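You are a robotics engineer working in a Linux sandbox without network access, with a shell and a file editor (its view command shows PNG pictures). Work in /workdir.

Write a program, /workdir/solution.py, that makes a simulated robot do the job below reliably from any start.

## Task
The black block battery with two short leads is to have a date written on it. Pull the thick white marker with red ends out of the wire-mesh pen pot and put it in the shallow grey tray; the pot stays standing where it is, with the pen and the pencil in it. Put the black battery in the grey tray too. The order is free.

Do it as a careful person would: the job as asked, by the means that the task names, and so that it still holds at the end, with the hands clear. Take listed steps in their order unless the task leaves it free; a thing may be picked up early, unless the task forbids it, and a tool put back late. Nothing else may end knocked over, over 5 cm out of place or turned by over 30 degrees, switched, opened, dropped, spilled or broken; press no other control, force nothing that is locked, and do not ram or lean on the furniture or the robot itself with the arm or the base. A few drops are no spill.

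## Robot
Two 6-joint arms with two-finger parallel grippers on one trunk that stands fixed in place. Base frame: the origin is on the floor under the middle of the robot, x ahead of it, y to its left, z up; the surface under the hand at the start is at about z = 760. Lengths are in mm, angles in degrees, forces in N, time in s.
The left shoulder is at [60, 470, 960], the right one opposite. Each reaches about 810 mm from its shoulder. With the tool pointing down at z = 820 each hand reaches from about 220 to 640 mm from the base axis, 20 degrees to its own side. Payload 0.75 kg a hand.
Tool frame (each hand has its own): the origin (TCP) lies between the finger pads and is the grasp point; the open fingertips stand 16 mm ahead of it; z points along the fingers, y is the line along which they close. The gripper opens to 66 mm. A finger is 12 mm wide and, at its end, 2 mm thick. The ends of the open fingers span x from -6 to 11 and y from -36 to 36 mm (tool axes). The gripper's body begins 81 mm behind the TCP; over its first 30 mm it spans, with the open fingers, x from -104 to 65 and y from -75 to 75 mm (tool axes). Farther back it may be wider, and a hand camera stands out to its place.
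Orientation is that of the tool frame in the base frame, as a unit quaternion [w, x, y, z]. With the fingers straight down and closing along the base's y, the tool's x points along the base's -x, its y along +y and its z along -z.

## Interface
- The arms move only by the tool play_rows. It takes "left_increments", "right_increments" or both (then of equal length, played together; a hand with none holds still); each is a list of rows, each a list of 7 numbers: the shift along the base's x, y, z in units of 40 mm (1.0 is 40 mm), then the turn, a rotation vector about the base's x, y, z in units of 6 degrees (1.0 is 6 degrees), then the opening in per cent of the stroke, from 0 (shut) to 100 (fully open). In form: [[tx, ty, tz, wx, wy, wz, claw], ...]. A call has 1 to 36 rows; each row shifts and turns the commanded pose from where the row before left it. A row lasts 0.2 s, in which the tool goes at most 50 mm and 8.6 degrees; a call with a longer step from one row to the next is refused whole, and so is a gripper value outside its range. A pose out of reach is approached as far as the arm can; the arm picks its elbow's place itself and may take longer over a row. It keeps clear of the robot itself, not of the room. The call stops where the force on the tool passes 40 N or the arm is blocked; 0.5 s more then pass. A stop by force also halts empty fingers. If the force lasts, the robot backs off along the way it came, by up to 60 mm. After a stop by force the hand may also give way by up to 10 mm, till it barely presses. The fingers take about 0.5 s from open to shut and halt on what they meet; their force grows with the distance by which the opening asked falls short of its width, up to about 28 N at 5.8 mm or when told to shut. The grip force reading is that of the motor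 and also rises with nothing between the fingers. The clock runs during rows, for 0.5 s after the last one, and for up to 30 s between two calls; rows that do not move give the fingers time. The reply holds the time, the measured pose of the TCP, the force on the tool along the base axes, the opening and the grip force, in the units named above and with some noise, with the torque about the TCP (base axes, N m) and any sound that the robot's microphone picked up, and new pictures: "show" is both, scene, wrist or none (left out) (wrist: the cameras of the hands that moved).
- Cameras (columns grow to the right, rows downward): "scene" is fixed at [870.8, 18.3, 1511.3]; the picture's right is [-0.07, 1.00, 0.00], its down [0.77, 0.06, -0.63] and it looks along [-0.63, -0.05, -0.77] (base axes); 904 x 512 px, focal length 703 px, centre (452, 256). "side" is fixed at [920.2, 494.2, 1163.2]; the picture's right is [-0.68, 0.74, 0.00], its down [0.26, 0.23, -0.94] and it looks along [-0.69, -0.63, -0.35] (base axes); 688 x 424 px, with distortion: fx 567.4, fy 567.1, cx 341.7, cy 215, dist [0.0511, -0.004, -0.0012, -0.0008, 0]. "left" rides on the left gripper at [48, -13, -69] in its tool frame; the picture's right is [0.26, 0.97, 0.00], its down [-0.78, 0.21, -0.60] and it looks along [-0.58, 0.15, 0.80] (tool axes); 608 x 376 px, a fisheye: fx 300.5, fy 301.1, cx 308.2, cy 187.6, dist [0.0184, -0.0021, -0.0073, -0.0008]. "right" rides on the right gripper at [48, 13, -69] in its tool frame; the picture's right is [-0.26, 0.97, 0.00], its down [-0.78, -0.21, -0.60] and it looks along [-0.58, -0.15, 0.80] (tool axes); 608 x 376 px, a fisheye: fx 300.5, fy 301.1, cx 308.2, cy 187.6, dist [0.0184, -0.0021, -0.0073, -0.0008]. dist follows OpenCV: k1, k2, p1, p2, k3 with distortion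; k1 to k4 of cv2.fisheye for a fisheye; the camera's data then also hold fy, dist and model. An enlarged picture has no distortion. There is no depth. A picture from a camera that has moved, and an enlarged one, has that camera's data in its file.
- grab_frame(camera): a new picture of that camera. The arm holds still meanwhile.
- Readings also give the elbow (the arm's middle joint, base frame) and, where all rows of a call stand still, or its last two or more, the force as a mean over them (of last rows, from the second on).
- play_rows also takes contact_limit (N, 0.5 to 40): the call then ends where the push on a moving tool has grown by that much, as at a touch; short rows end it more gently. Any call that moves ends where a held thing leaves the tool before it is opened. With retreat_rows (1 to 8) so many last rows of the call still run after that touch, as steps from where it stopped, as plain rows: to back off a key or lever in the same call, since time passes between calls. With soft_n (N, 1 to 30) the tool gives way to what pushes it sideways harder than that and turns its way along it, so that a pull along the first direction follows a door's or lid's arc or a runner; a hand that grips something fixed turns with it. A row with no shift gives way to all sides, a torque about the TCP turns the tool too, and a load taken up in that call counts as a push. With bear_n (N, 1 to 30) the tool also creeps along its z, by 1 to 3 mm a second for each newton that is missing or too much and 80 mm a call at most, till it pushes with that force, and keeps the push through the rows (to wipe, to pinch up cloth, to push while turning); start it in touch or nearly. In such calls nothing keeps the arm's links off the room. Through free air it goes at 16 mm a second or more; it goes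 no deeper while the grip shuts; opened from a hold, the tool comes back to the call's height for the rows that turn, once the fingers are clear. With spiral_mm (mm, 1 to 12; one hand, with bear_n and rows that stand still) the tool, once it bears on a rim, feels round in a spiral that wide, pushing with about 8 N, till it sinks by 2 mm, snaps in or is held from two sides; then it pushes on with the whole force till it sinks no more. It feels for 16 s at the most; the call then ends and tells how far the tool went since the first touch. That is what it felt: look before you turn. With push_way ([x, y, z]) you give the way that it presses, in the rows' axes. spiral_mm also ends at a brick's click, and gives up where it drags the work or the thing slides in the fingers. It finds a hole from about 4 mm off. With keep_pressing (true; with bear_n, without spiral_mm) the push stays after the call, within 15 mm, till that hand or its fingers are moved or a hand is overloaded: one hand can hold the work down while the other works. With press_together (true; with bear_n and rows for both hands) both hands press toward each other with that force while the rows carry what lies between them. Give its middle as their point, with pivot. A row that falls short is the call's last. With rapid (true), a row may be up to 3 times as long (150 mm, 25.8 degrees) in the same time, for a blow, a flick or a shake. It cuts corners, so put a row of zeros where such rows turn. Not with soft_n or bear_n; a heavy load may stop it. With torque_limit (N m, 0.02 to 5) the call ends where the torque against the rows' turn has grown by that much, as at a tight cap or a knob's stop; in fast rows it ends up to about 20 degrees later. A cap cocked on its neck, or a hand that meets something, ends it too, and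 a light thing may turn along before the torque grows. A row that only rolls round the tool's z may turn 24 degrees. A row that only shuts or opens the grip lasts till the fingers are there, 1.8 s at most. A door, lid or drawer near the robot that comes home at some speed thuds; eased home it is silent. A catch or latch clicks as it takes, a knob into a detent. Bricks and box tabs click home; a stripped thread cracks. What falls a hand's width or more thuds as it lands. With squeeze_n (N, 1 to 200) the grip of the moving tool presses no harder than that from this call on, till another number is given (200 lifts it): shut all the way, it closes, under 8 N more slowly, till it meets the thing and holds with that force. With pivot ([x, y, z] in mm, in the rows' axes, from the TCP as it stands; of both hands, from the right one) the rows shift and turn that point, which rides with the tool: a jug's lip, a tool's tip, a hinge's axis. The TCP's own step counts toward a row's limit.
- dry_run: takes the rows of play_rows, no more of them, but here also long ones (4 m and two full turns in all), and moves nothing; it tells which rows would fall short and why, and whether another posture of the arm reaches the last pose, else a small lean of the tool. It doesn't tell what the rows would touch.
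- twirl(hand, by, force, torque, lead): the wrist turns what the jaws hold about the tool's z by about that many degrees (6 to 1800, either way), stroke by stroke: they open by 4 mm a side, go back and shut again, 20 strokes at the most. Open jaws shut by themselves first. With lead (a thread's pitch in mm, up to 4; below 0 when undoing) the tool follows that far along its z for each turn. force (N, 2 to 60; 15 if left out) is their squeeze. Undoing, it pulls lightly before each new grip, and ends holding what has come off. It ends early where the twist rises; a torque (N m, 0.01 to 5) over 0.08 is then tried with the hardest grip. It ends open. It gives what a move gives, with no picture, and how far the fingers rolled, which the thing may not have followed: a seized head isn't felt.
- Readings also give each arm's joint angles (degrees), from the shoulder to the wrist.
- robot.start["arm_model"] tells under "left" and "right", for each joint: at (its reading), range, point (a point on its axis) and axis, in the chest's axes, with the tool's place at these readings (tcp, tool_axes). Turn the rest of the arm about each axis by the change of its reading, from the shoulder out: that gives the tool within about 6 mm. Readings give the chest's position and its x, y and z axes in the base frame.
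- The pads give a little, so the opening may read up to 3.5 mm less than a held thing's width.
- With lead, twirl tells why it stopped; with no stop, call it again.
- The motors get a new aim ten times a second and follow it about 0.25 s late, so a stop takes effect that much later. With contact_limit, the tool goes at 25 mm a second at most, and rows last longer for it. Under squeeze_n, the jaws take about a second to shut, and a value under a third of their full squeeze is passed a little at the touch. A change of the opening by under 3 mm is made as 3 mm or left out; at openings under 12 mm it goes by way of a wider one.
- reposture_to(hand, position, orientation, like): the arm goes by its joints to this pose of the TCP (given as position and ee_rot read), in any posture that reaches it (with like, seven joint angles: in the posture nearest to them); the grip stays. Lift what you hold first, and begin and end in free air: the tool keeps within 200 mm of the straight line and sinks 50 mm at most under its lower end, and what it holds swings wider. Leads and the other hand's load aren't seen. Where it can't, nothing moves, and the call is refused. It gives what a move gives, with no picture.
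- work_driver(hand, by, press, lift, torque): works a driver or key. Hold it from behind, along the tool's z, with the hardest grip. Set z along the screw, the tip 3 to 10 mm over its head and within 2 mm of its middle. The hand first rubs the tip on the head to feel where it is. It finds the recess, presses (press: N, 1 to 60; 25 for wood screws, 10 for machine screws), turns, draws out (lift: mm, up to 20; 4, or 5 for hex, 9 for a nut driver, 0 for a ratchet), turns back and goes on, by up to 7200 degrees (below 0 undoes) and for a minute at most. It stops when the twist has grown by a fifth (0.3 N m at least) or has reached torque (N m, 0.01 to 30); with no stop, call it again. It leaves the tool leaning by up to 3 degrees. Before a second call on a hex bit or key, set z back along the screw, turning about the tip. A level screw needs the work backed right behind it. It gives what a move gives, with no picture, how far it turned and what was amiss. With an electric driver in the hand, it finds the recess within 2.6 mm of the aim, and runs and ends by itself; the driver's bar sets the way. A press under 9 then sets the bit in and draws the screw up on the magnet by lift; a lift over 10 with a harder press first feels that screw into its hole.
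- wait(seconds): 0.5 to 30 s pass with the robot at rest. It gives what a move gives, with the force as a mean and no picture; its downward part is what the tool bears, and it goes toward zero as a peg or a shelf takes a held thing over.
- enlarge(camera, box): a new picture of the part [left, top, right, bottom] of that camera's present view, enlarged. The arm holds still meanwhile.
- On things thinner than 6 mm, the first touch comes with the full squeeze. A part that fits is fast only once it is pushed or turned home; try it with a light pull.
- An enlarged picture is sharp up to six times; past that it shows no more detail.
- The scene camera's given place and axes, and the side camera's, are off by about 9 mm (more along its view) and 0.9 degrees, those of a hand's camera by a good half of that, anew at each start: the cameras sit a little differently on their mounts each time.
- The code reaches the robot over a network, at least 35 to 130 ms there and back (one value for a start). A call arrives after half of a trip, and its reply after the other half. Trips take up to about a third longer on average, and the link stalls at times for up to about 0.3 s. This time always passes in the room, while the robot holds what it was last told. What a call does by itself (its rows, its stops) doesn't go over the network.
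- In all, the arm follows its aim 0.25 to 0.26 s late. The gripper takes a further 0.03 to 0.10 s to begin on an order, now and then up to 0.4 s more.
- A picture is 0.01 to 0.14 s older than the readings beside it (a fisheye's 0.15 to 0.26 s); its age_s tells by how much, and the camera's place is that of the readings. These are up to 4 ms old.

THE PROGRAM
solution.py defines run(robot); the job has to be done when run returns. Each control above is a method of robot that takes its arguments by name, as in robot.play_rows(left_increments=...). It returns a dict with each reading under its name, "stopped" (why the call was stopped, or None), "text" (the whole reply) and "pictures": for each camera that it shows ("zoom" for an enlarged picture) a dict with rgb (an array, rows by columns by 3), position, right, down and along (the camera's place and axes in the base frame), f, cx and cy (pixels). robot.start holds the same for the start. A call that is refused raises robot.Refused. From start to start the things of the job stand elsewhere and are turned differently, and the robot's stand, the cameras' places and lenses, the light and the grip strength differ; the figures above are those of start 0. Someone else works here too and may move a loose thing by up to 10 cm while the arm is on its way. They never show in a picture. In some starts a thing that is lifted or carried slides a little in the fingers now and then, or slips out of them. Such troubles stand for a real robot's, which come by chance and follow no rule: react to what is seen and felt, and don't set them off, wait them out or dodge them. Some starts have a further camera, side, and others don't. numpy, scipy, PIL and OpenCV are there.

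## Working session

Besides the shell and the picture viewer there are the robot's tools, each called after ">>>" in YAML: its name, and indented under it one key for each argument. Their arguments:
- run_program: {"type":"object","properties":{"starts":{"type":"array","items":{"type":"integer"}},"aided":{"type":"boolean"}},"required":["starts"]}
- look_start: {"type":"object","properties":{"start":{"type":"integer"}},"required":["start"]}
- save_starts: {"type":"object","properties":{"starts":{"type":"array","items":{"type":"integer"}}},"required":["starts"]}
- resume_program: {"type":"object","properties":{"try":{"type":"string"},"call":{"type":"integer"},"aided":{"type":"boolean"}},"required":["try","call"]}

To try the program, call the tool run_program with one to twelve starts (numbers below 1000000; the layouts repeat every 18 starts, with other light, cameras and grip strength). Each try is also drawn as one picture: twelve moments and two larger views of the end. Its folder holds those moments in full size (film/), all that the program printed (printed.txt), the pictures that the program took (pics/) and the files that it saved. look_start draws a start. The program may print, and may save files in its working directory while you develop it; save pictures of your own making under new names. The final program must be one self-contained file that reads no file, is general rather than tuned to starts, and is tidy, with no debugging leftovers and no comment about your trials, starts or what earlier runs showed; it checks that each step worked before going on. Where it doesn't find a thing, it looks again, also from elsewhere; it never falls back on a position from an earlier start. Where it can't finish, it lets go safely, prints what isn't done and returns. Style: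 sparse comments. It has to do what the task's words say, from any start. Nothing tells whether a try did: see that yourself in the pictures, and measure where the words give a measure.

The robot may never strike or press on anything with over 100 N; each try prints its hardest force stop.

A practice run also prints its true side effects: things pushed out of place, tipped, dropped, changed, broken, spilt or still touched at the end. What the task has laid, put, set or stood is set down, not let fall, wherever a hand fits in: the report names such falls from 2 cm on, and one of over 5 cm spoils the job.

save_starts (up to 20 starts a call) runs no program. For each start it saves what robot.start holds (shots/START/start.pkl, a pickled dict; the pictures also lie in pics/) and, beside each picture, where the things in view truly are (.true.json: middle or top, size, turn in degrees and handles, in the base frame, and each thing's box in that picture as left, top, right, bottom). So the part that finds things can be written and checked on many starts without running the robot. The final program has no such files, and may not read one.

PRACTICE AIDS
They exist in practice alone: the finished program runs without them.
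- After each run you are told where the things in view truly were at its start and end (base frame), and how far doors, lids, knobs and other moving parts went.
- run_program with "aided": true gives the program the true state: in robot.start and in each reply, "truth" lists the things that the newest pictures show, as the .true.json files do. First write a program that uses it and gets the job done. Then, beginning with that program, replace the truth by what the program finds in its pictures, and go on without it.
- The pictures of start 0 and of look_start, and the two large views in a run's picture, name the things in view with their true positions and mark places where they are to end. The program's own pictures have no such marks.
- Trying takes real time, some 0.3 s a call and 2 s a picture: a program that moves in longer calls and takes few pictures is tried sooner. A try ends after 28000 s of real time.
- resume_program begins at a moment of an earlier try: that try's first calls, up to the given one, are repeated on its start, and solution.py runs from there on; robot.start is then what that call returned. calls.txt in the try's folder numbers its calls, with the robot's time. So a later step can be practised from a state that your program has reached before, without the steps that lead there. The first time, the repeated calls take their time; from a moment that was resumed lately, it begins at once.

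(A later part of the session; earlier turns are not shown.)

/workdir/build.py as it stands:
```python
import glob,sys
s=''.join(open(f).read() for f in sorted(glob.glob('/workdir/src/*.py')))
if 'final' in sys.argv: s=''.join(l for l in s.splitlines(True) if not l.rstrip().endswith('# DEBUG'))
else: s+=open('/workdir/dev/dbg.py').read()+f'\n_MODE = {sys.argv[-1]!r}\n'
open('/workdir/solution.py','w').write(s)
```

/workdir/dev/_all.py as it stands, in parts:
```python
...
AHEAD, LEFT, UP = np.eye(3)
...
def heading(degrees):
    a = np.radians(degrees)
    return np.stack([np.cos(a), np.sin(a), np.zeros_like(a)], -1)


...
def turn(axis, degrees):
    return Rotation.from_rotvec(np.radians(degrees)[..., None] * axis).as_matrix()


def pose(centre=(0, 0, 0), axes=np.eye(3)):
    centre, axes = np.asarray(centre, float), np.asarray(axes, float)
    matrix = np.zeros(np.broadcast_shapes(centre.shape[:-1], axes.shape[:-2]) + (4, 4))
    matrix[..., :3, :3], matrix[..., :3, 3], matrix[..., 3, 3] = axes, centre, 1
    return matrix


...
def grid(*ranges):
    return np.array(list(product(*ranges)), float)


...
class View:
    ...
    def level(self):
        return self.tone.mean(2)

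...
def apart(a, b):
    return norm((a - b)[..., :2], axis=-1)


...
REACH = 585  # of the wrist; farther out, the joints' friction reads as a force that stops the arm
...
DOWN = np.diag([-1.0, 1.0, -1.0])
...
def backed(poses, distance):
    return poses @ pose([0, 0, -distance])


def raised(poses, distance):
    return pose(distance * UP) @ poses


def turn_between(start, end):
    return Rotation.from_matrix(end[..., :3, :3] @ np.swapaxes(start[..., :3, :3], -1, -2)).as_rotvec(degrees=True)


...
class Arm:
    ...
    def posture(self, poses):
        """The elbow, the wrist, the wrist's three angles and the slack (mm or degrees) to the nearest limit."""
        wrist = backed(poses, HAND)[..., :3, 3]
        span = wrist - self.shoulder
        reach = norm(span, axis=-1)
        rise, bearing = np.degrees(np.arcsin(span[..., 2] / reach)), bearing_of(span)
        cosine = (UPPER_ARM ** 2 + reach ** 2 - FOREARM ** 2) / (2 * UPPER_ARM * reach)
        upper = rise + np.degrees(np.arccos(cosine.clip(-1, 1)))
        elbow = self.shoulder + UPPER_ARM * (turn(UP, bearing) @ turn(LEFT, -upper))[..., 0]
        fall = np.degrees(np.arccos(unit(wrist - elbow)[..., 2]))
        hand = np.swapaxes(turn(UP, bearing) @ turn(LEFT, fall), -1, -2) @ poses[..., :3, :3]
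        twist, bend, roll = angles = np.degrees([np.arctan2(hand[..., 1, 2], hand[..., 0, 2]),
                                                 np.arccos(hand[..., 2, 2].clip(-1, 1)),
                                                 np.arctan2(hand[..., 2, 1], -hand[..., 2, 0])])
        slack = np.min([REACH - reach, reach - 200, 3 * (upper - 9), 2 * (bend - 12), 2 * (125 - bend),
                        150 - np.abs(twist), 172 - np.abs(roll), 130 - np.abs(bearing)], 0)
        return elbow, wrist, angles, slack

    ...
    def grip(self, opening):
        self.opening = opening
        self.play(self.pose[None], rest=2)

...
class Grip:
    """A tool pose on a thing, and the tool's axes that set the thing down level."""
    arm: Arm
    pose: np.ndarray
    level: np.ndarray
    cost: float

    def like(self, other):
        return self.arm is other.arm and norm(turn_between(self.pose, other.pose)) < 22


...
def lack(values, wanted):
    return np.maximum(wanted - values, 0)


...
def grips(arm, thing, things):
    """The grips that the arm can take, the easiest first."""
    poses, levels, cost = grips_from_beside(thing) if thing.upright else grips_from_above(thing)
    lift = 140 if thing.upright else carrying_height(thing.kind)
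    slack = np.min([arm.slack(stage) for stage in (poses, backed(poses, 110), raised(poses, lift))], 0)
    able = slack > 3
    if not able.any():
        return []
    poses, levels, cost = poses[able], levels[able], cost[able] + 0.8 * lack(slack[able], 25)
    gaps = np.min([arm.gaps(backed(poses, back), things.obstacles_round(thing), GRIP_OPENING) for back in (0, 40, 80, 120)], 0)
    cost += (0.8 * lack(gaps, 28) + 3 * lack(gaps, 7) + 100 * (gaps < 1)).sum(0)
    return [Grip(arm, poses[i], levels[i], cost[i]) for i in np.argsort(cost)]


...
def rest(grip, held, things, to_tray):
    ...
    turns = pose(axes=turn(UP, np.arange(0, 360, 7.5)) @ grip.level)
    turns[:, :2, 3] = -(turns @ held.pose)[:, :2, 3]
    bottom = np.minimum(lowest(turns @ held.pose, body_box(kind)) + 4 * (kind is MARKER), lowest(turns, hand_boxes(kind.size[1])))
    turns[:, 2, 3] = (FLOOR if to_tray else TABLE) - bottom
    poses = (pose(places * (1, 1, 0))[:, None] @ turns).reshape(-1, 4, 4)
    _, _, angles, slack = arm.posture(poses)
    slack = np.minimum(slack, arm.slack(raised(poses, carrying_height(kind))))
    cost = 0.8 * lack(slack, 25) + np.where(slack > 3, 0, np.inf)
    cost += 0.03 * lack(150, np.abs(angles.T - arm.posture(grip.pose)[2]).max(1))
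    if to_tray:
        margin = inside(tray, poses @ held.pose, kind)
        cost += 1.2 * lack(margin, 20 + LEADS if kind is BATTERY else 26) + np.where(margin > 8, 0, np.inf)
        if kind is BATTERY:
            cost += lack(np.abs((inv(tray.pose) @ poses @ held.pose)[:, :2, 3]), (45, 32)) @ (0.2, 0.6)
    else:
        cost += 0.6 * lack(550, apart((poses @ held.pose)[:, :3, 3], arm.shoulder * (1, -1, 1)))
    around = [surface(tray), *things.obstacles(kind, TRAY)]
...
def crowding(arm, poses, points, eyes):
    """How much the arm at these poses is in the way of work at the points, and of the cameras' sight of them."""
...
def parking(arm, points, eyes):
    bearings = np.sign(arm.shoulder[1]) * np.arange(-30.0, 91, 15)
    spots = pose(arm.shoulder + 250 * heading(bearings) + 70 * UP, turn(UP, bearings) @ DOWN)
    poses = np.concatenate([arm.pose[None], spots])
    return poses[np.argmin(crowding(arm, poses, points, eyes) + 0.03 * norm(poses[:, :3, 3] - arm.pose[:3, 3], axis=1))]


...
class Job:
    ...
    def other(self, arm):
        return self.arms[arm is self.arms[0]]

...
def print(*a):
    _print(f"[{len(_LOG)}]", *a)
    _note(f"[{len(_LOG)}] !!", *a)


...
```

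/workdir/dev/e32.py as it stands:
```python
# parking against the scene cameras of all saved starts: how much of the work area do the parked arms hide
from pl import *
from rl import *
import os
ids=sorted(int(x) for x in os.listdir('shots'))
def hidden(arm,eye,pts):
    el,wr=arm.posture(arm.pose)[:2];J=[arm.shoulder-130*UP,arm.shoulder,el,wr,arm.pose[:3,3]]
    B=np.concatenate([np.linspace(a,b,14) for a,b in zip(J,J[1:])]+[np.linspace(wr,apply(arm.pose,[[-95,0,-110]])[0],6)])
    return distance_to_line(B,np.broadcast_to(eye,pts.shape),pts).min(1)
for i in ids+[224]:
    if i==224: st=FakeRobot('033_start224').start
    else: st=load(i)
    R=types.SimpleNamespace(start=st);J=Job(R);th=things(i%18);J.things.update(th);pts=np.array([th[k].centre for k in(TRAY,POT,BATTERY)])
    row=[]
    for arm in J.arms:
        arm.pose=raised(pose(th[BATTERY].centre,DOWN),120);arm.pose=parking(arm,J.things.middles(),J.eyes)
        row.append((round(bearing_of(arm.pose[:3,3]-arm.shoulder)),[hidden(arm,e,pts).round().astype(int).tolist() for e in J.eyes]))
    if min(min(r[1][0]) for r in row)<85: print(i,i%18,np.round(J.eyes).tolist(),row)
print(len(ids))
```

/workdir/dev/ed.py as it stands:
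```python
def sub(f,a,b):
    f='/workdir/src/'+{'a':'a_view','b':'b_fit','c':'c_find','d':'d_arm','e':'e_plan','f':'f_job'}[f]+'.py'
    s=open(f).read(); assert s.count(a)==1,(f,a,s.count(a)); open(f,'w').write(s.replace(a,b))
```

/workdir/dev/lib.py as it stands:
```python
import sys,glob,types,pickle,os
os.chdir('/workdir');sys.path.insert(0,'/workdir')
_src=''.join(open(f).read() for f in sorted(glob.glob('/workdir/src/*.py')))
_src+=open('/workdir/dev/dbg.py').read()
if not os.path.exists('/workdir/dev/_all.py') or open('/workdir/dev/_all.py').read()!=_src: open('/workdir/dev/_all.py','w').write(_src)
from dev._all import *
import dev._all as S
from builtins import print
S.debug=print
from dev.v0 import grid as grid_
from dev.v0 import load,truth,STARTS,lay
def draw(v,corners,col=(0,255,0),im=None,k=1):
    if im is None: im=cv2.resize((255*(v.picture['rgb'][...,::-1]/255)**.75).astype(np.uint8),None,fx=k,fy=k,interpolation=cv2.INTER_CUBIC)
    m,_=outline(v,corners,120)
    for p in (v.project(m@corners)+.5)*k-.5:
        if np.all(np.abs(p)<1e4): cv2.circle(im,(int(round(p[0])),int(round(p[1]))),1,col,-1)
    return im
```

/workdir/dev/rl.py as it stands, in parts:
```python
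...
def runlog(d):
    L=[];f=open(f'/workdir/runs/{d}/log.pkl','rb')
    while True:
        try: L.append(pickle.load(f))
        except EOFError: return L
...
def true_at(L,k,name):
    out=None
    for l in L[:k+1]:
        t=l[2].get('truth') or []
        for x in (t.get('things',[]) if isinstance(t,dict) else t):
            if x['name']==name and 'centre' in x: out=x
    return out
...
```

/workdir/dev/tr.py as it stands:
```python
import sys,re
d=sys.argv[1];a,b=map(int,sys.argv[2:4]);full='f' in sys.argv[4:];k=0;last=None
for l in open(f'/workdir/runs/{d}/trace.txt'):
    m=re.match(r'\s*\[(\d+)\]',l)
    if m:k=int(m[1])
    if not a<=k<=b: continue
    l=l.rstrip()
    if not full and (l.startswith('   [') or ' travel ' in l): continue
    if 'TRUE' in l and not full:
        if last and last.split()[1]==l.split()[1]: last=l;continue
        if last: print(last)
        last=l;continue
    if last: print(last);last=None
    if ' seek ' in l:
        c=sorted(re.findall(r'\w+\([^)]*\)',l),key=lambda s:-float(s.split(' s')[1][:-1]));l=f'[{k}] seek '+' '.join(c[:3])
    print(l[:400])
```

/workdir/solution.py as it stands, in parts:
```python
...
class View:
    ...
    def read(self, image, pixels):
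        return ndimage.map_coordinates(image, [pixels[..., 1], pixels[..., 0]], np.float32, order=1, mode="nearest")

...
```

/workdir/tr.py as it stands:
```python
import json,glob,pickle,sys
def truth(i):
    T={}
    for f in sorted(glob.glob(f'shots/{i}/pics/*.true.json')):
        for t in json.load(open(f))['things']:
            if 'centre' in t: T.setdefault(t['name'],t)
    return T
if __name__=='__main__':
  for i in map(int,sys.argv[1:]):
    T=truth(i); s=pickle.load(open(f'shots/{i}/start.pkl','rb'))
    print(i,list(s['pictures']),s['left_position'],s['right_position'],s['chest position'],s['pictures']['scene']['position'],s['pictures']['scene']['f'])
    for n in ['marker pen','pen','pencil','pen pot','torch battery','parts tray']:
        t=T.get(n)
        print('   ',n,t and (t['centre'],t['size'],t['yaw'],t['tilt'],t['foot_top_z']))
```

```bash
cd /workdir && cp -r src src_033 && cat > dev/e_.py <<'EOF'
from ed import sub
sub('e','''        return self.arm is other.arm and norm(turn_between(self.pose, other.pose)) < 22
''','''        return (self.arm is other.arm and norm(turn_between(self.pose, other.pose)) < 22
                and np.abs(self.wrist - other.wrist).max() < 120)
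''')
sub('e','''    """A tool pose on a thing, and the tool's axes that set the thing down level."""
    arm: Arm
    pose: np.ndarray
    level: np.ndarray
''','''    """A tool pose on a thing, the wrist's angles there, and the tool's axes that set the thing down level."""
    arm: Arm
    pose: np.ndarray
    wrist: np.ndarray
    level: np.ndarray
''')
sub('e','''    slack = np.min([arm.slack(stage) for stage in (poses, backed(poses, 110), raised(poses, lift))], 0)
    able = slack > 3
    if not able.any():
        return []
    poses, levels, cost = poses[able], levels[able], cost[able] + 0.8 * lack(slack[able], 25)
''','''    _, _, angles, slack = zip(*map(arm.posture, (poses, backed(poses, 110), raised(poses, lift))))
    slack = np.min(slack, 0)
    able = (slack > 3) & (np.ptp(angles, axis=0).max(0) < 120)
    if not able.any():
        return []
    poses, wrists, levels, cost = poses[able], angles[0].T[able], levels[able], cost[able] + 0.8 * lack(slack[able], 25)
''')
sub('e','Grip(arm, poses[i], levels[i], cost[i])','Grip(arm, poses[i], wrists[i], levels[i], cost[i])')
sub('e','np.abs(angles.T - arm.posture(grip.pose)[2])','np.abs(angles.T - grip.wrist)')
sub('d','''        slack = np.min([REACH - reach, reach - 200, 3 * (upper - 9), 2 * (bend - 12), 2 * (125 - bend),
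                        150 - np.abs(twist), 172 - np.abs(roll), 130 - np.abs(bearing)], 0)''','''        slack = np.min([REACH - reach, reach - 200, apart(wrist, self.shoulder) - 140, 3 * (upper - 9), 2 * (bend - 12),
                        2 * (125 - bend), 150 - np.abs(twist), 172 - np.abs(roll), 130 - np.abs(bearing)], 0)''')
EOF
cd dev && python e_.py && cd .. && python build.py && OMP_NUM_THREADS=1 python dev/e32.py; cat dev/pl.py | head -60
```

```text
15 15 [[-137.0, 509.0, 1321.0], [867.0, -372.0, 1191.0]] [(90, [[47, 92, 117], [444, 674, 704]]), (-15, [[729, 502, 409], [482, 430, 382]])]
38 2 [[-135.0, -466.0, 1291.0], [568.0, 658.0, 1139.0]] [(0, [[440, 587, 727], [158, 162, 149]]), (-90, [[124, 85, 66], [680, 587, 432]])]
224 8 [[-52.0, -478.0, 1286.0], [912.0, -344.0, 1134.0]] [(15, [[454, 693, 698], [454, 693, 698]]), (-90, [[64, 29, 34], [688, 553, 464]])]
118
from lib import *
import time
from e1 import tbat
class Fake:
    Refused=RuntimeError
    def __init__(s,i): s.start=load(i)
def pen(k,t):
    ax=turn(UP,t['yaw'])@np.array([np.cos(np.radians(t['tilt'])),0,np.sin(np.radians(t['tilt']))]);return stick(k,t['centre']-ax*k.size[0]/2,ax)
def things(i):
    T=lay(i)
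    m=Thing(MARKER,pose(T['marker pen']['centre'],np.array([[0,0,1],[0,1,0],[-1,0,0.]]).T))
    return {TRAY:standing(TRAY,T['parts tray']['centre'],T['parts tray']['yaw']),POT:standing(POT,T['pen pot']['centre']),BATTERY:standing(BATTERY,tbat(T),T['torch battery']['yaw']),MARKER:m,**{k:pen(k,T[k.name]) for k in (PEN,PENCIL)}}
def bare(i):
    T=lay(i);c=np.array(T['pen pot']['centre'])*(1,1,0);P=grid(range(-152,60,16),range(-400,400,16),[0])@turn(UP,T['pen pot']['yaw']+90).T+c
    th=things(i);return P[(apart(P,c)>85)&(np.abs(apply(inv(th[TRAY].pose),P)[:,:2])>(145,120)).any(1)&(apart(P,th[BATTERY].centre)>60)]
if __name__=='__main__':
  for i in map(int,sys.argv[1:]):
    J=Job(Fake(i));J.things=things(i);J.bare=bare(i);print('---',i)
    for k in (BATTERY,BATTERY,BATTERY,MARKER):
        if J.stowed(k): continue
        t0=time.time();th=J.things[k];g,pl=J.plan(th);held=squeezed(th,g.pose)
        c,goal=J.rest(g,held,pl);J.things[k]=Thing(k,goal@held.pose)
        print('     ',k.name,'gaps',g.arm.gaps(g.pose[None],obstacles_round(th,J.things),48).ravel().round(),'sl',g.arm.slack(g.pose).round(),'-> ',show(J.things[k]),'in',inside(J.things[TRAY],J.things[k].pose,k).round(),'sl',g.arm.slack(goal).round(),'gaps',g.arm.gaps(goal[None],obstacles(J.things,k),release_opening(k),held).ravel().round(),f'{time.time()-t0:.1f}s')
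```

```bash
cd /workdir && python - <<'EOF'
from PIL import Image
ims=[Image.open(f'shots/{i}/pics/000_{c}.png').convert('RGB').resize((600,340)) for i,c in ((0,'scene'),(15,'scene'),(38,'scene'),(15,'side'),(38,'side'),(9,'scene'))]
o=Image.new('RGB',(1800,680))
for k,im in enumerate(ims): o.paste(im,(600*(k%3),340*(k//3)))
o.save('v/sh.png')
EOF
```

```text
(no output)
```

View /workdir/v/sh.png

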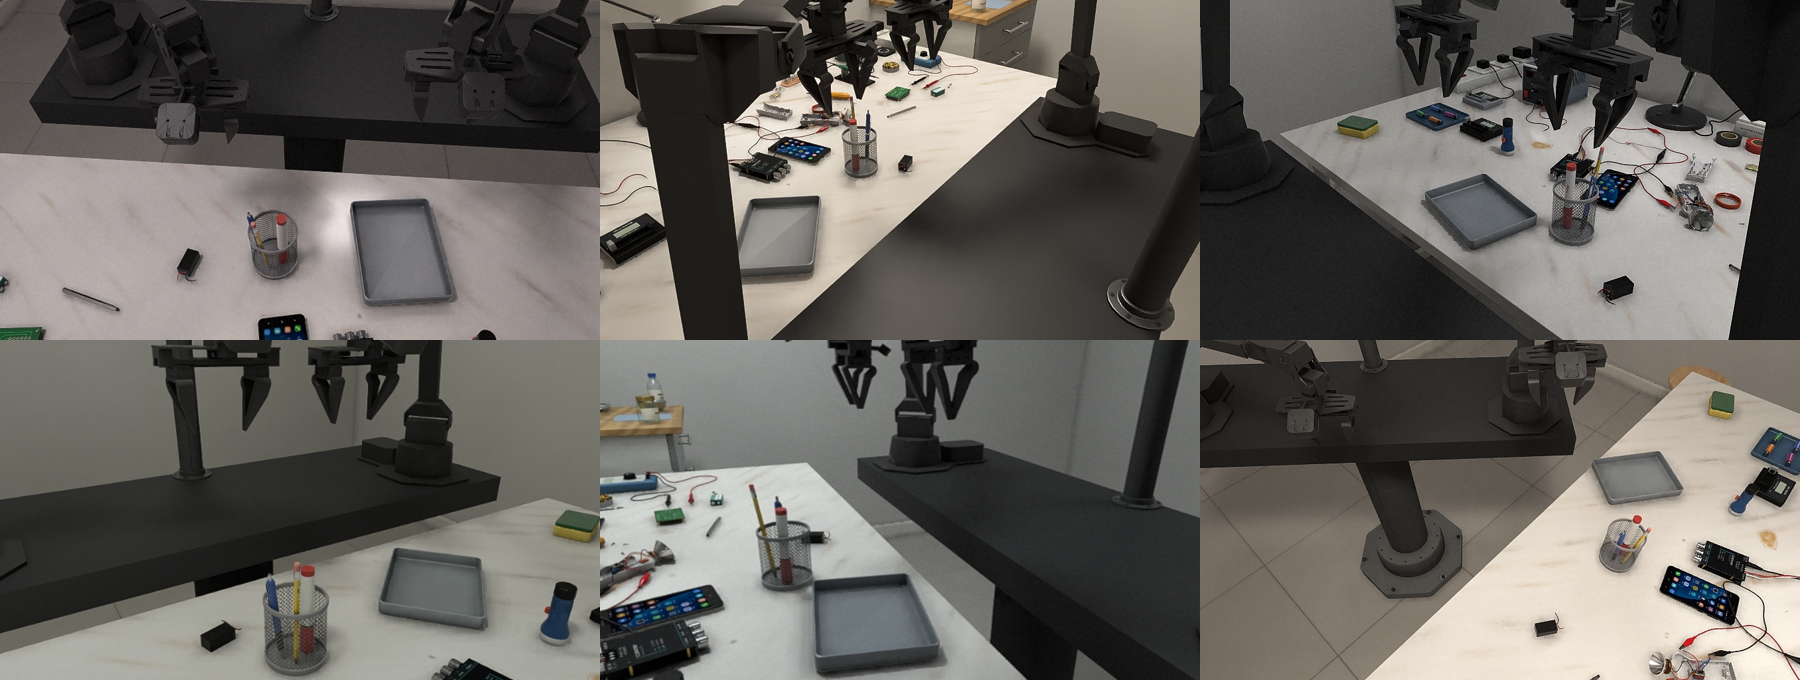

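```bash
cd /workdir && cat > dev/e_.py <<'EOF'
from ed import sub
sub('e','''    bearings = np.sign(arm.shoulder[1]) * np.arange(-30.0, 91, 15)
    spots = pose(arm.shoulder + 250 * heading(bearings) + 70 * UP, turn(UP, bearings) @ DOWN)
''','''    bearings, radii = grid(np.sign(arm.shoulder[1]) * np.arange(-30, 91, 15), (250, 380)).T
    spots = pose(arm.shoulder + radii[:, None] * heading(bearings) + 70 * UP, turn(UP, bearings) @ DOWN)
''')
EOF
cd dev && python e_.py && cd .. && python build.py && sed -i 's/<85: print(i,i%18/<100: print(i,i%18/; s/row.append((round(bearing_of(arm.pose\[:3,3\]-arm.shoulder)),/row.append(((round(bearing_of(arm.pose[:3,3]-arm.shoulder)),round(apart(arm.pose[:3,3],arm.shoulder))),/; s/    row=\[\]/    row=[];ALL.append(row)/; s/^ids=/ALL=[]\nids=/' dev/e32.py && echo "
import collections;print(sorted(collections.Counter((abs(r[0][0]),r[0][1]) for row in ALL for r in row).items()))" >> dev/e32.py && OMP_NUM_THREADS=1 python dev/e32.py
```

```text
118
[((0, 250), 14), ((0, 380), 47), ((15, 250), 106), ((15, 380), 29), ((30, 250), 14), ((30, 380), 13), ((45, 250), 3), ((45, 380), 1), ((60, 250), 1), ((60, 380), 1), ((75, 250), 7), ((75, 380), 1), ((90, 250), 1)]
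```

```bash
cd /workdir && cat > dev/e_.py <<'EOF'
from ed import sub
sub('e','''    return poses[np.argmin(crowding(arm, poses, points, eyes) + 0.03 * norm(poses[:, :3, 3] - arm.pose[:3, 3], axis=1))]
''','''    effort = 0.03 * norm(poses[:, :3, 3] - arm.pose[:3, 3], axis=1) + 60 * np.append(0, radii > 250)
    return poses[np.argmin(crowding(arm, poses, points, eyes) + effort)]
''')
EOF
cd dev && python e_.py && cd .. && python build.py && sed -i 's/<100: print(i,i%18/<100 or max(r[0][1] for r in row)>300: print(i,i%18/' dev/e32.py && OMP_NUM_THREADS=1 python dev/e32.py | cut -c1-230
```

```text
15 15 [[-137.0, 509.0, 1321.0], [867.0, -372.0, 1191.0]] [((60, 380), [[118, 182, 201], [444, 674, 704]]), ((-15, 250), [[729, 502, 409], [482, 430, 382]])]
38 2 [[-135.0, -466.0, 1291.0], [568.0, 658.0, 1139.0]] [((0, 250), [[440, 587, 727], [158, 162, 149]]), ((-45, 380), [[206, 166, 127], [680, 587, 432]])]
224 8 [[-52.0, -478.0, 1286.0], [912.0, -344.0, 1134.0]] [((15, 250), [[454, 693, 698], [454, 693, 698]]), ((-75, 380), [[148, 123, 120], [688, 553, 464]])]
118
[((0, 250), 51), ((15, 250), 137), ((30, 250), 26), ((45, 250), 4), ((45, 380), 1), ((60, 250), 1), ((60, 380), 1), ((75, 250), 8), ((75, 380), 1), ((90, 250), 8)]
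```

>>> run_program:
  starts: [224,38,15,9,128457,27]
  aided: true

```text
start 224: the program ran to its end; ended at 255 s after 115 calls; force stops 0; side effects: none; picture: runs/034_start224/film.png
truly, at the start (base frame, mm): marker pen middle [472.0, -84.0, 831.0], turned 17.0 degrees; parts tray top [393.0, 167.0, 764.0], turned 136.0 degrees; torch battery middle [383.0, -154.0, 770.0], turned -136.0 degrees; pen middle [469.0, -128.0, 835.0], turned 92.0 degrees; pencil middle [498.0, -116.0, 849.0], turned 151.0 degrees; pen pot middle [470.0, -100.0, 809.0], turned -90.0 degrees; parts tray middle [393.0, 167.0, 772.0], turned 136.0 degrees; torch tail cap middle [620.0, 220.0, 844.0], turned -90.0 degrees; torch reflector middle [661.0, -257.0, 777.0], turned -58.0 degrees; pocket torch switch middle [605.0, 220.0, 802.0], slid to -0.0 (shut 0.0, open 6.0); stylus middle [570.0, -401.0, 764.0], turned 75.0 degrees; volume knob middle [608.0, 14.0, 771.0], turned to 70.0 degrees (shut 0.0, open 270.0); phone middle [651.0, -64.0, 764.0], turned -78.0 degrees; red clip jaw middle [680.0, -179.0, 767.0], turned to -0.0 degrees (shut 0.0, open 14.0); treble knob middle [599.0, 52.0, 771.0], turned to 50.0 degrees (shut -135.0, open 135.0); bass knob middle [604.0, 33.0, 771.0], turned to -0.0 degrees (shut -135.0, open 135.0)
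truly, at the end (base frame, mm): marker pen middle [405.0, 186.0, 774.0], turned 126.0 degrees; parts tray top [393.0, 167.0, 764.0], turned 136.0 degrees; torch battery middle [351.0, 194.0, 774.0], turned 32.0 degrees; sponge middle [420.0, 600.0, 776.0]; glass fuse middle [556.0, -660.0, 763.0], turned -75.0 degrees; block battery middle [555.0, -579.0, 768.0], turned 82.0 degrees; red probe lead middle [607.0, -798.0, 766.0]; red probe middle [612.0, -616.0, 765.0], turned 90.0 degrees; rechargeable cell middle [605.0, 560.0, 771.0], turned -95.0 degrees; rechargeable cell middle [605.0, 492.0, 771.0], turned -91.0 degrees; black probe middle [662.0, -616.0, 766.0], turned 90.0 degrees; cell tray middle [635.0, 525.0, 767.0], turned -90.0 degrees; cell tester sliding contact middle [640.0, 395.0, 790.0], slid to 0.0 (shut 0.0, open 12.0)
truly, parts that move: pocket torch switch slides from 0 (shut) to 6 (open) mm: -0 at the start, -0 to -0 on the way, -0 at the end; volume knob turns from 0 (shut) to 270 (open) degrees: 70 at the start, 70 to 70 on the way, 70 at the end; red clip jaw turns from 0 (shut) to 14 (open) degrees: -0 at the start, -0 to -0 on the way, -0 at the end; treble knob turns from -135 (shut) to 135 (open) degrees: 50 at the start, 50 to 50 on the way, 50 at the end; bass knob turns from -135 (shut) to 135 (open) degrees: -0 at the start, -0 to -0 on the way, -0 at the end; cell tester sliding contact slides from 0 (shut) to 12 (open) mm: 0 at the start, 0 to 0 on the way, 0 at the end
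[12] Trying again: the battery is not before the fingers
[115] Both lie in the tray.

start 38: the program ran to its end; ended at 148 s after 71 calls; force stops 0; side effects: none; picture: runs/034_start38/film.png
truly, at the start (base frame, mm): marker pen middle [472.0, -34.0, 831.0], turned 17.0 degrees; parts tray top [389.0, 122.0, 764.0], turned -102.0 degrees; torch battery middle [385.0, -205.0, 770.0], turned 159.0 degrees; pen middle [469.0, -78.0, 835.0], turned 92.0 degrees; pencil middle [498.0, -66.0, 849.0], turned 151.0 degrees; pen pot middle [470.0, -50.0, 809.0], turned -90.0 degrees; parts tray middle [389.0, 122.0, 772.0], turned -102.0 degrees; stylus middle [570.0, -351.0, 764.0], turned 75.0 degrees; treble knob middle [599.0, 102.0, 771.0], turned to 50.0 degrees (shut -135.0, open 135.0); bass knob middle [604.0, 83.0, 771.0], turned to -0.0 degrees (shut -135.0, open 135.0); volume knob middle [608.0, 64.0, 771.0], turned to 70.0 degrees (shut 0.0, open 270.0); torch tail cap middle [620.0, 270.0, 844.0], turned -90.0 degrees; torch reflector middle [661.0, -207.0, 777.0], turned -58.0 degrees
truly, at the end (base frame, mm): marker pen middle [412.0, 111.0, 774.0], turned -98.0 degrees; parts tray top [394.0, 120.0, 764.0], turned -102.0 degrees; torch battery middle [369.0, 76.0, 774.0], turned -101.0 degrees; sponge middle [420.0, 650.0, 776.0]; rechargeable cell middle [605.0, 542.0, 771.0], turned -91.0 degrees; torch tail cap middle [620.0, 270.0, 844.0], turned -90.0 degrees; cell tester sliding contact middle [640.0, 445.0, 790.0], slid to 0.0 (shut 0.0, open 12.0); pocket torch switch middle [605.0, 270.0, 802.0], slid to -0.0 (shut 0.0, open 6.0); rechargeable cell middle [605.0, 610.0, 771.0], turned -95.0 degrees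; cell tray middle [635.0, 575.0, 767.0], turned -90.0 degrees; cell tester middle [660.0, 405.0, 776.0], turned -90.0 degrees; pocket torch middle [620.0, 270.0, 798.0], turned -90.0 degrees; rechargeable cell middle [661.0, 542.0, 771.0], turned -83.0 degrees; parts tray middle [394.0, 120.0, 772.0], turned -102.0 degrees
truly, parts that move: treble knob turns from -135 (shut) to 135 (open) degrees: 50 at the start, 50 to 50 on the way, 50 at the end; bass knob turns from -135 (shut) to 135 (open) degrees: -0 at the start, -0 to -0 on the way, -0 at the end; volume knob turns from 0 (shut) to 270 (open) degrees: 70 at the start, 70 to 70 on the way, 70 at the end; cell tester sliding contact slides from 0 (shut) to 12 (open) mm: 0 at the start, 0 to 0 on the way, 0 at the end; red clip jaw turns from 0 (shut) to 14 (open) degrees: -0 at the start, -0 to -0 on the way, -0 at the end; pocket torch switch slides from 0 (shut) to 6 (open) mm: -0 at the start, -0 to -0 on the way, -0 at the end
[71] Both lie in the tray.

start 15: the program ran to its end; ended at 236 s after 106 calls; force stops 0; side effects: none; picture: runs/034_start15/film.png
truly, at the start (base frame, mm): marker pen middle [422.0, -83.0, 831.0], turned 17.0 degrees; parts tray top [390.0, 178.0, 764.0], turned -48.0 degrees; torch battery middle [329.0, -168.0, 770.0], turned 105.0 degrees; pen middle [419.0, -128.0, 835.0], turned 92.0 degrees; pencil middle [448.0, -116.0, 849.0], turned 151.0 degrees; pen pot middle [420.0, -100.0, 809.0], turned -90.0 degrees; parts tray middle [390.0, 178.0, 772.0], turned -48.0 degrees; torch tail cap middle [570.0, 220.0, 844.0], turned -90.0 degrees; treble knob middle [549.0, 52.0, 771.0], turned to 50.0 degrees (shut -135.0, open 135.0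); pocket torch switch middle [555.0, 220.0, 802.0], slid to -0.0 (shut 0.0, open 6.0); bass knob middle [554.0, 33.0, 771.0], turned to -0.0 degrees (shut -135.0, open 135.0); volume knob middle [558.0, 14.0, 771.0], turned to 70.0 degrees (shut 0.0, open 270.0); pocket torch middle [570.0, 220.0, 798.0], turned -90.0 degrees; amplifier middle [607.0, 45.0, 770.0], turned 103.0 degrees
truly, at the end (base frame, mm): marker pen middle [360.0, 163.0, 774.0], turned -66.0 degrees; parts tray top [390.0, 178.0, 764.0], turned -48.0 degrees; torch battery middle [422.0, 155.0, 774.0], turned -126.0 degrees; stylus middle [520.0, -400.0, 764.0], turned 75.0 degrees; block battery middle [505.0, -579.0, 768.0], turned 82.0 degrees; sponge middle [370.0, 600.0, 776.0]; circuit board middle [605.0, -495.0, 767.0], turned -84.0 degrees; pen middle [419.0, -128.0, 835.0], turned 92.0 degrees; red probe middle [562.0, -616.0, 765.0], turned 90.0 degrees; pencil middle [448.0, -116.0, 849.0], turned 151.0 degrees; black probe middle [612.0, -616.0, 766.0], turned 90.0 degrees
truly, parts that move: treble knob turns from -135 (shut) to 135 (open) degrees: 50 at the start, 50 to 50 on the way, 50 at the end; pocket torch switch slides from 0 (shut) to 6 (open) mm: -0 at the start, -0 to -0 on the way, -0 at the end; bass knob turns from -135 (shut) to 135 (open) degrees: -0 at the start, -0 to -0 on the way, -0 at the end; volume knob turns from 0 (shut) to 270 (open) degrees: 70 at the start, 70 to 70 on the way, 70 at the end; red clip jaw turns from 0 (shut) to 14 (open) degrees: -0 at the start, -0 to -0 on the way, -0 at the end; small black clip jaw turns from 0 (shut) to 14 (open) degrees: -0 at the start, -0 to -0 on the way, -0 at the end; phone power button slides from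 0 (shut) to 0 (open) mm: -0 at the start, -0 to -0 on the way, -0 at the end; cell tester sliding contact slides from 0 (shut) to 12 (open) mm: 0 at the start, 0 to 0 on the way, 0 at the end
[10] Trying again: the battery is not before the fingers
[106] Both lie in the tray.

start 9: the program ran to its end; ended at 230 s after 113 calls; force stops 0; side effects: none; picture: runs/034_start9/film.png
truly, at the start (base frame, mm): marker pen middle [499.0, 664.0, 831.0], turned 62.0 degrees; parts tray top [272.0, 757.0, 764.0], turned 97.0 degrees; torch battery middle [661.0, 472.0, 770.0], turned 98.0 degrees; pen middle [528.0, 630.0, 835.0], turned 137.0 degrees; pencil middle [540.0, 659.0, 849.0], turned -164.0 degrees; pen pot middle [509.0, 651.0, 809.0], turned -45.0 degrees; parts tray middle [272.0, 757.0, 772.0], turned 97.0 degrees
truly, at the end (base frame, mm): marker pen middle [257.0, 757.0, 774.0], turned -92.0 degrees; parts tray top [283.0, 760.0, 764.0], turned 98.0 degrees; torch battery middle [297.0, 720.0, 774.0], turned 168.0 degrees; pen middle [528.0, 630.0, 835.0], turned 137.0 degrees; pencil middle [540.0, 659.0, 849.0], turned -164.0 degrees
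truly, parts that move: treble knob turns from -135 (shut) to 135 (open) degrees: 50 at the start, 50 to 50 on the way, 50 at the end; red clip jaw turns from 0 (shut) to 14 (open) degrees: -0 at the start, -0 to -0 on the way, -0 at the end; bass knob turns from -135 (shut) to 135 (open) degrees: -0 at the start, -0 to -0 on the way, -0 at the end; pocket torch switch slides from 0 (shut) to 6 (open) mm: -0 at the start, -0 to -0 on the way, -0 at the end; volume knob turns from 0 (shut) to 270 (open) degrees: 70 at the start, 70 to 70 on the way, 70 at the end; cell tester sliding contact slides from 0 (shut) to 12 (open) mm: 0 at the start, 0 to 0 on the way, 0 at the end
[22] Trying again: the battery has slipped out of the fingers
[44] Trying again: the battery has slipped out of the fingers
[113] Both lie in the tray.

start 128457: the program ran to its end; ended at 181 s after 85 calls; force stops 0; side effects: none; picture: runs/034_start128457/film.png
truly, at the start (base frame, mm): marker pen middle [499.0, 664.0, 831.0], turned 62.0 degrees; parts tray top [272.0, 757.0, 764.0], turned 97.0 degrees; torch battery middle [661.0, 472.0, 770.0], turned 98.0 degrees; parts tray middle [272.0, 757.0, 772.0], turned 97.0 degrees; torch tail cap middle [389.0, 983.0, 844.0], turned -45.0 degrees; pocket torch switch middle [378.0, 972.0, 802.0], slid to -0.0 (shut 0.0, open 6.0); pocket torch middle [389.0, 983.0, 798.0], turned -45.0 degrees; cell tester sliding contact middle [279.0, 1121.0, 790.0], slid to 0.0 (shut 0.0, open 12.0); treble knob middle [493.0, 850.0, 771.0], turned to 50.0 degrees (shut -135.0, open 135.0); cell tester middle [322.0, 1107.0, 776.0], turned -45.0 degrees; bass knob middle [509.0, 839.0, 771.0], turned to -0.0 degrees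 (shut -135.0, open 135.0); sponge middle [-21.0, 1110.0, 776.0]; pencil middle [540.0, 659.0, 849.0], turned -164.0 degrees; rechargeable cell middle [186.0, 1165.0, 771.0], turned -46.0 degrees
truly, at the end (base frame, mm): marker pen middle [231.0, 750.0, 774.0], turned -93.0 degrees; parts tray top [271.0, 756.0, 764.0], turned 97.0 degrees; torch battery middle [275.0, 724.0, 774.0], turned 142.0 degrees; pen middle [528.0, 630.0, 835.0], turned 137.0 degrees; pencil middle [540.0, 659.0, 849.0], turned -164.0 degrees
truly, parts that move: pocket torch switch slides from 0 (shut) to 6 (open) mm: -0 at the start, -0 to -0 on the way, -0 at the end; cell tester sliding contact slides from 0 (shut) to 12 (open) mm: 0 at the start, 0 to 0 on the way, 0 at the end; treble knob turns from -135 (shut) to 135 (open) degrees: 50 at the start, 50 to 50 on the way, 50 at the end; bass knob turns from -135 (shut) to 135 (open) degrees: -0 at the start, -0 to -0 on the way, -0 at the end; red clip jaw turns from 0 (shut) to 14 (open) degrees: -0 at the start, -0 to -0 on the way, -0 at the end; volume knob turns from 0 (shut) to 270 (open) degrees: 70 at the start, 70 to 70 on the way, 70 at the end
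[12] Trying again: the battery is not before the fingers
[85] Both lie in the tray.

start 27: the program ran to its end; ended at 138 s after 67 calls; force stops 0; side effects: none; picture: runs/034_start27/film.png
truly, at the start (base frame, mm): marker pen middle [499.0, 664.0, 831.0], turned 62.0 degrees; parts tray top [272.0, 757.0, 764.0], turned 97.0 degrees; torch battery middle [661.0, 472.0, 770.0], turned 98.0 degrees; parts tray middle [272.0, 757.0, 772.0], turned 97.0 degrees; torch tail cap middle [389.0, 983.0, 844.0], turned -45.0 degrees; pocket torch switch middle [378.0, 972.0, 802.0], slid to -0.0 (shut 0.0, open 6.0); pocket torch middle [389.0, 983.0, 798.0], turned -45.0 degrees; cell tester sliding contact middle [279.0, 1121.0, 790.0], slid to 0.0 (shut 0.0, open 12.0); treble knob middle [493.0, 850.0, 771.0], turned to 50.0 degrees (shut -135.0, open 135.0); cell tester middle [322.0, 1107.0, 776.0], turned -45.0 degrees; bass knob middle [509.0, 839.0, 771.0], turned to -0.0 degrees (shut -135.0, open 135.0); sponge middle [-21.0, 1110.0, 776.0]; rechargeable cell middle [186.0, 1165.0, 771.0], turned -46.0 degrees; volume knob middle [526.0, 829.0, 771.0], turned to 70.0 degrees (shut 0.0, open 270.0); pencil middle [540.0, 659.0, 849.0], turned -164.0 degrees; pen pot middle [509.0, 651.0, 809.0], turned -45.0 degrees
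truly, at the end (base frame, mm): marker pen middle [245.0, 750.0, 774.0], turned -93.0 degrees; parts tray top [272.0, 756.0, 764.0], turned 97.0 degrees; torch battery middle [284.0, 733.0, 774.0], turned 96.0 degrees; pen middle [528.0, 630.0, 835.0], turned 137.0 degrees; pencil middle [540.0, 659.0, 849.0], turned -164.0 degrees
truly, parts that move: pocket torch switch slides from 0 (shut) to 6 (open) mm: -0 at the start, -0 to -0 on the way, -0 at the end; cell tester sliding contact slides from 0 (shut) to 12 (open) mm: 0 at the start, 0 to 0 on the way, 0 at the end; treble knob turns from -135 (shut) to 135 (open) degrees: 50 at the start, 50 to 50 on the way, 50 at the end; bass knob turns from -135 (shut) to 135 (open) degrees: -0 at the start, -0 to -0 on the way, -0 at the end; volume knob turns from 0 (shut) to 270 (open) degrees: 70 at the start, 70 to 70 on the way, 70 at the end; red clip jaw turns from 0 (shut) to 14 (open) degrees: -0 at the start, -0 to -0 on the way, -0 at the end
[67] Both lie in the tray.
```

```bash
cd /workdir && cat dev/tq.py | head -30; cat dev/sm.sh; OMP_NUM_THREADS=1 python dev/e20b.py 034 | cut -c1-200; grep -n "plan\|Trying\|goal\|above\|aligned" runs/034_start38/trace.txt | cut -c1-200; grep -n "plan\|Trying\|goal\|above\|aligned" runs/034_start9/trace.txt | cut -c1-200
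```

```text
import sys,re,subprocess
o=subprocess.run(['python','/workdir/dev/tr.py',*sys.argv[1:4]],capture_output=True,text=True).stdout
for l in o.splitlines():
    if ' mount ' in l: continue
    if ' seen ' in l: l=' '.join([re.match(r'\[\d+\] seen \w+',l)[0]]+[x for x in re.findall(r'\w+\([^)]*\)',l) if re.match(sys.argv[4] if len(sys.argv)>4 else 'marker',x)])
    print(re.sub(r' +',' ',l)[:170])
#!/bin/bash
# summary of a batch
for d in /workdir/runs/$1_start*; do echo "== $(basename $d)"; grep "!!\|touch\|above\|width\|plan " $d/trace.txt | sed -E 's/ z \[.*//; s/ +/ /g' | tr '\n' ';' | cut -c1-${2:-900}; echo; done
034_128457 l tor k 37 s 0.92 plan [-28. -12.] look [-3. 12.] arm [ 2. -3.] end [-7. 16.] dyaw 0 above 0.2  looks 1 wall 50.0
034_128457 l mar k 71 s 0.92 plan [-1. 36.] look [1. 0.] arm [3. 1.] end [-4.  3.] dyaw 0 above -4.5  looks 2 wall 50.0
034_15 l tor k 61 s 0.76 plan [-28. -12.] look [-10.   6.] arm [-6. -1.] end [-5.  6.] dyaw 1 above 4.7  looks 1 wall 58.0
034_15 l mar k 93 s 0.76 plan [-0. 24.] look [ 0. -3.] arm [-1. -1.] end [10.  9.] dyaw 0 above 2.5  looks 2 wall 55.0
034_224 l tor k 65 s 0.97 plan [28. 13.] look [14. -3.] arm [ 0. -1.] end [20. -3.] dyaw 0 above 6.7  looks 2 wall 50.0
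034_224 l mar k 102 s 0.97 plan [  1. -24.] look [-0.  2.] arm [-1. -0.] end [5. 2.] dyaw 0 above 1.1  looks 2 wall 58.0
034_27 l tor k 20 s 0.63 plan [-28. -23.] look [ 5. 11.] arm [ 1. -2.] end [ 1. 16.] dyaw -1 above 0.3  looks 1 wall 55.0
034_27 l mar k 53 s 0.63 plan [ 0. 24.] look [-0.  0.] arm [ 1. -0.] end [-4.  4.] dyaw -1 above -5.1  looks 2 wall 58.0
034_38 r tor k 21 s 0.72 plan [-42.  24.] look [ -6. -10.] arm [ 2. -2.] end [-8. -8.] dyaw -1 above 1.5  looks 1 wall 55.0
034_38 l mar k 58 s 0.74 plan [  0. -25.] look [-5.  2.] arm [-2. -3.] end [-3.  8.] dyaw 1 above 0.8  looks 2 wall 88.0
034_9 l tor k 67 s 0.97 plan [-28. -12.] look [-9.  4.] arm [ 1. -4.] end [-15.   8.] dyaw 0 above 10.5  looks 2 wall 66.0
034_9 l mar k 100 s 0.97 plan [ 0. 23.] look [ 2. -0.] arm [0. 1.] end [0. 2.] dyaw 0 above -0.5  looks 1 wall 50.0
10:[5] plan right cost 7 28 tray [ 382. -206.  782.] z [ 0.38 -0.15 -0.91] y [0.36 0.93 0.  ]
15:[7] plan right cost 7 27 tray [ 397. -198.  782.] z [ 0.39 -0.1  -0.91] y [0.25 0.97 0.  ]
40:[21] aligned tray(392,123,772 yaw79 el-0 s0.72) [ 5.2 -0.7 -3.2]
41:[21] goal [360.  90. 783.] [360.  86. 774.] z [ 0.05  0.4  -0.91] 24.0
55:[28] above 1.5
68:[36] plan left cost 27 46 tray [454. -40. 881.] z [ 0.31 -0.84 -0.44] y [-0.94 -0.34 -0.  ]
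73:[38] plan left cost 26 42 tray [464. -27. 880.] z [ 0.31 -0.84 -0.44] y [-0.94 -0.34 -0.  ]
106:[55] aligned tray(392,114,772 yaw78 el-0 s0.74) [ 7.  -3.8  0.8]
114:[58] aligned tray(387,112,772 yaw78 el-0 s0.74) [-4.5 -2.  -0.6]
115:[58] goal [417. 156. 785.] [411. 107. 776.] z [-0.05 -0.36 -0.93] 59.0
125:[63] above 0.8
10:[5] plan left cost 19 30 tray [664. 471. 787.] z [ 0.27  0.05 -0.96] y [-0.94 -0.18 -0.28]
15:[7] plan left cost 20 28 tray [671. 475. 787.] z [ 0.27  0.05 -0.96] y [-0.95 -0.17 -0.28]
39:[20] aligned tray(274,753,772 yaw98 el-0 s0.95) [ 7.5 -2.9  0.9]
40:[20] goal [297. 732. 787.] [301. 729. 774.] z [ 0.27  0.05 -0.96] 25.0
45:[22] !! Trying again: the battery has slipped out of the fingers
52:[29] plan left cost 10 26 tray [277. 731. 779.] z [ 0.  0. -1.] y [0.97 0.23 0.  ]
56:[31] plan left cost 10 25 tray [298. 721. 779.] z [ 0.  0. -1.] y [0.96 0.29 0.  ]
78:[44] !! Trying again: the battery has slipped out of the fingers
85:[51] plan left cost 7 24 tray [270. 753. 779.] z [ 0.  0. -1.] y [0.98 0.17 0.  ]
89:[53] plan left cost 8 23 tray [288. 749. 779.] z [ 0.  0. -1.] y [0.97 0.24 0.  ]
112:[65] aligned tray(289,756,772 yaw98 el-0 s0.97) [10.7  2.3 -5.7]
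117:[67] aligned tray(294,753,772 yaw98 el-0 s0.97) [ 5.4 -2.7  1.3]
118:[67] goal [313. 727. 781.] [310. 727. 774.] z [ 0. -0. -1.] 54.0
128:[72] above 10.5
136:[79] plan left cost 20 51 tray [489. 667. 882.] z [ 0.83 -0.3  -0.47] y [0.34 0.94 0.  ]
140:[81] plan left cost 22 51 tray [500. 674. 881.] z [ 0.83 -0.3  -0.47] y [ 0.34  0.94 -0.  ]
179:[100] aligned tray(290,759,772 yaw98 el-0 s0.97) [ 5.9 -7.4 -3.4]
180:[100] goal [267. 808. 780.] [267. 756. 776.] z [ 0.   -0.5  -0.87] 65.0
191:[105] above -0.5
```

```bash
cd /workdir && cat > dev/e33.py <<'EOF'
# when does the tray move (aided runs)
from rl import *
for d in sys.argv[1:]:
    L=runlog(d);last=None
    for k,l in enumerate(L):
        t=[x for x in (l[2].get('truth') or []) if x['name']=='parts tray' and 'centre' in x] if isinstance(l[2].get('truth'),list) else None
        try: t=true_at(L,k+1,'parts tray')
        except Exception as e: continue
        if t is None: continue
        c=np.array(t['centre'])
        if last is not None and norm(c-last)>0.8: print(d,k,l[0],(c-last).round(1))
        last=c
EOF
OMP_NUM_THREADS=1 python dev/e33.py 034_start38 034_start9; python dev/tq.py 034_start38 21 31
```

```text
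034_start38 29 play_rows [ 2. -1.  0.]
034_start38 30 play_rows [-1. -2.  0.]
034_start38 61 play_rows [ 1. -1.  0.]
034_start38 63 play_rows [-3.  2.  0.]
034_start38 64 play_rows [ 6. -1.  0.]
034_start38 65 play_rows [0. 1. 0.]
034_start9 60 play_rows [11.  3.  0.]
034_start9 61 play_rows [ 0. -1.  0.]
034_start9 70 play_rows [0. 1. 0.]
[21] tray tray(390,125,770 yaw84 el-1 s0.83) [ 3.6 1.5 -2.7] [-1.6 -2.5 5.4] 55.0
[21] aligned tray(392,123,772 yaw79 el-0 s0.72) [ 5.2 -0.7 -3.2]
[21] goal [360. 90. 783.] [360. 86. 774.] z [ 0.05 0.4 -0.91] 24.0
 TRUE torch battery [368. 79. 774.] yaw -103.0 tilt 2
[28] above 1.5
 TRUE torch battery [368. 76. 774.] yaw -102.0 tilt 0
 TRUE parts tray [391. 121. 772.] yaw -101.0 tilt 0
 TRUE torch battery [366. 74. 774.] yaw -102.0 tilt 0
```

```bash
cd /workdir && python build.py final && awk 'length>125 {print FILENAME": "FNR": "length}' solution.py; wc -l solution.py; python -m pyflakes solution.py 2>&1 | head; python - <<'EOF'
import ast,re,collections
s=open('/workdir/solution.py').read();t=ast.parse(s)
names=set()
for n in ast.walk(t):
    if isinstance(n,(ast.FunctionDef,ast.ClassDef)): names.add(n.name)
    if isinstance(n,ast.Name) and isinstance(n.ctx,ast.Store): names.add(n.id)
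    if isinstance(n,ast.Attribute) and isinstance(n.ctx,ast.Store): names.add(n.attr)
    if isinstance(n,ast.arg): names.add(n.arg)
    if isinstance(n,ast.alias): names.add(n.asname or n.name)
print([n for n in names if len(re.findall(r'\b'+n+r'\b',s))<2])
# unused locals
for f in ast.walk(t):
    if isinstance(f,ast.FunctionDef):
        st={n.id for n in ast.walk(f) if isinstance(n,ast.Name) and isinstance(n.ctx,ast.Store)}|{a.arg for a in f.args.args}
        ld={n.id for n in ast.walk(f) if isinstance(n,ast.Name) and isinstance(n.ctx,ast.Load)}
        if st-ld-{'_','self'}: print(f.name,st-ld)
EOF
grep -n "DEBUG\|debug\|trace\|open(\|truth" solution.py
```

```text
solution.py: 760: 128
solution.py: 878: 127
solution.py: 952: 127
solution.py: 998: 130
solution.py: 1309: 129
1419 solution.py
python3.13: No module named pyflakes
[]
```

```bash
cd /workdir && for n in 760 878 952 998 1309; do sed -n ${n}p solution.py; done
```

```text
                wanted = np.minimum(35, np.minimum(gaps[:, :1] + length / 2 * shares, gaps[:, -1:] + length / 2 * (1 - shares)))
        return np.array([thing.centre for thing in self.values() if not thing.upright] or grid([420], (-200, 0, 200), [TABLE]))
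    gaps = np.min([arm.gaps(backed(poses, back), things.obstacles_round(thing), GRIP_OPENING) for back in (0, 40, 80, 120)], 0)
    bottom = np.minimum(lowest(turns @ held.pose, body_box(kind)) + 4 * (kind is MARKER), lowest(turns, hand_boxes(kind.size[1])))
        """Find where the held thing is over the tray. The hand is never turned quite as it reads, so the tray's turn is kept."""
```

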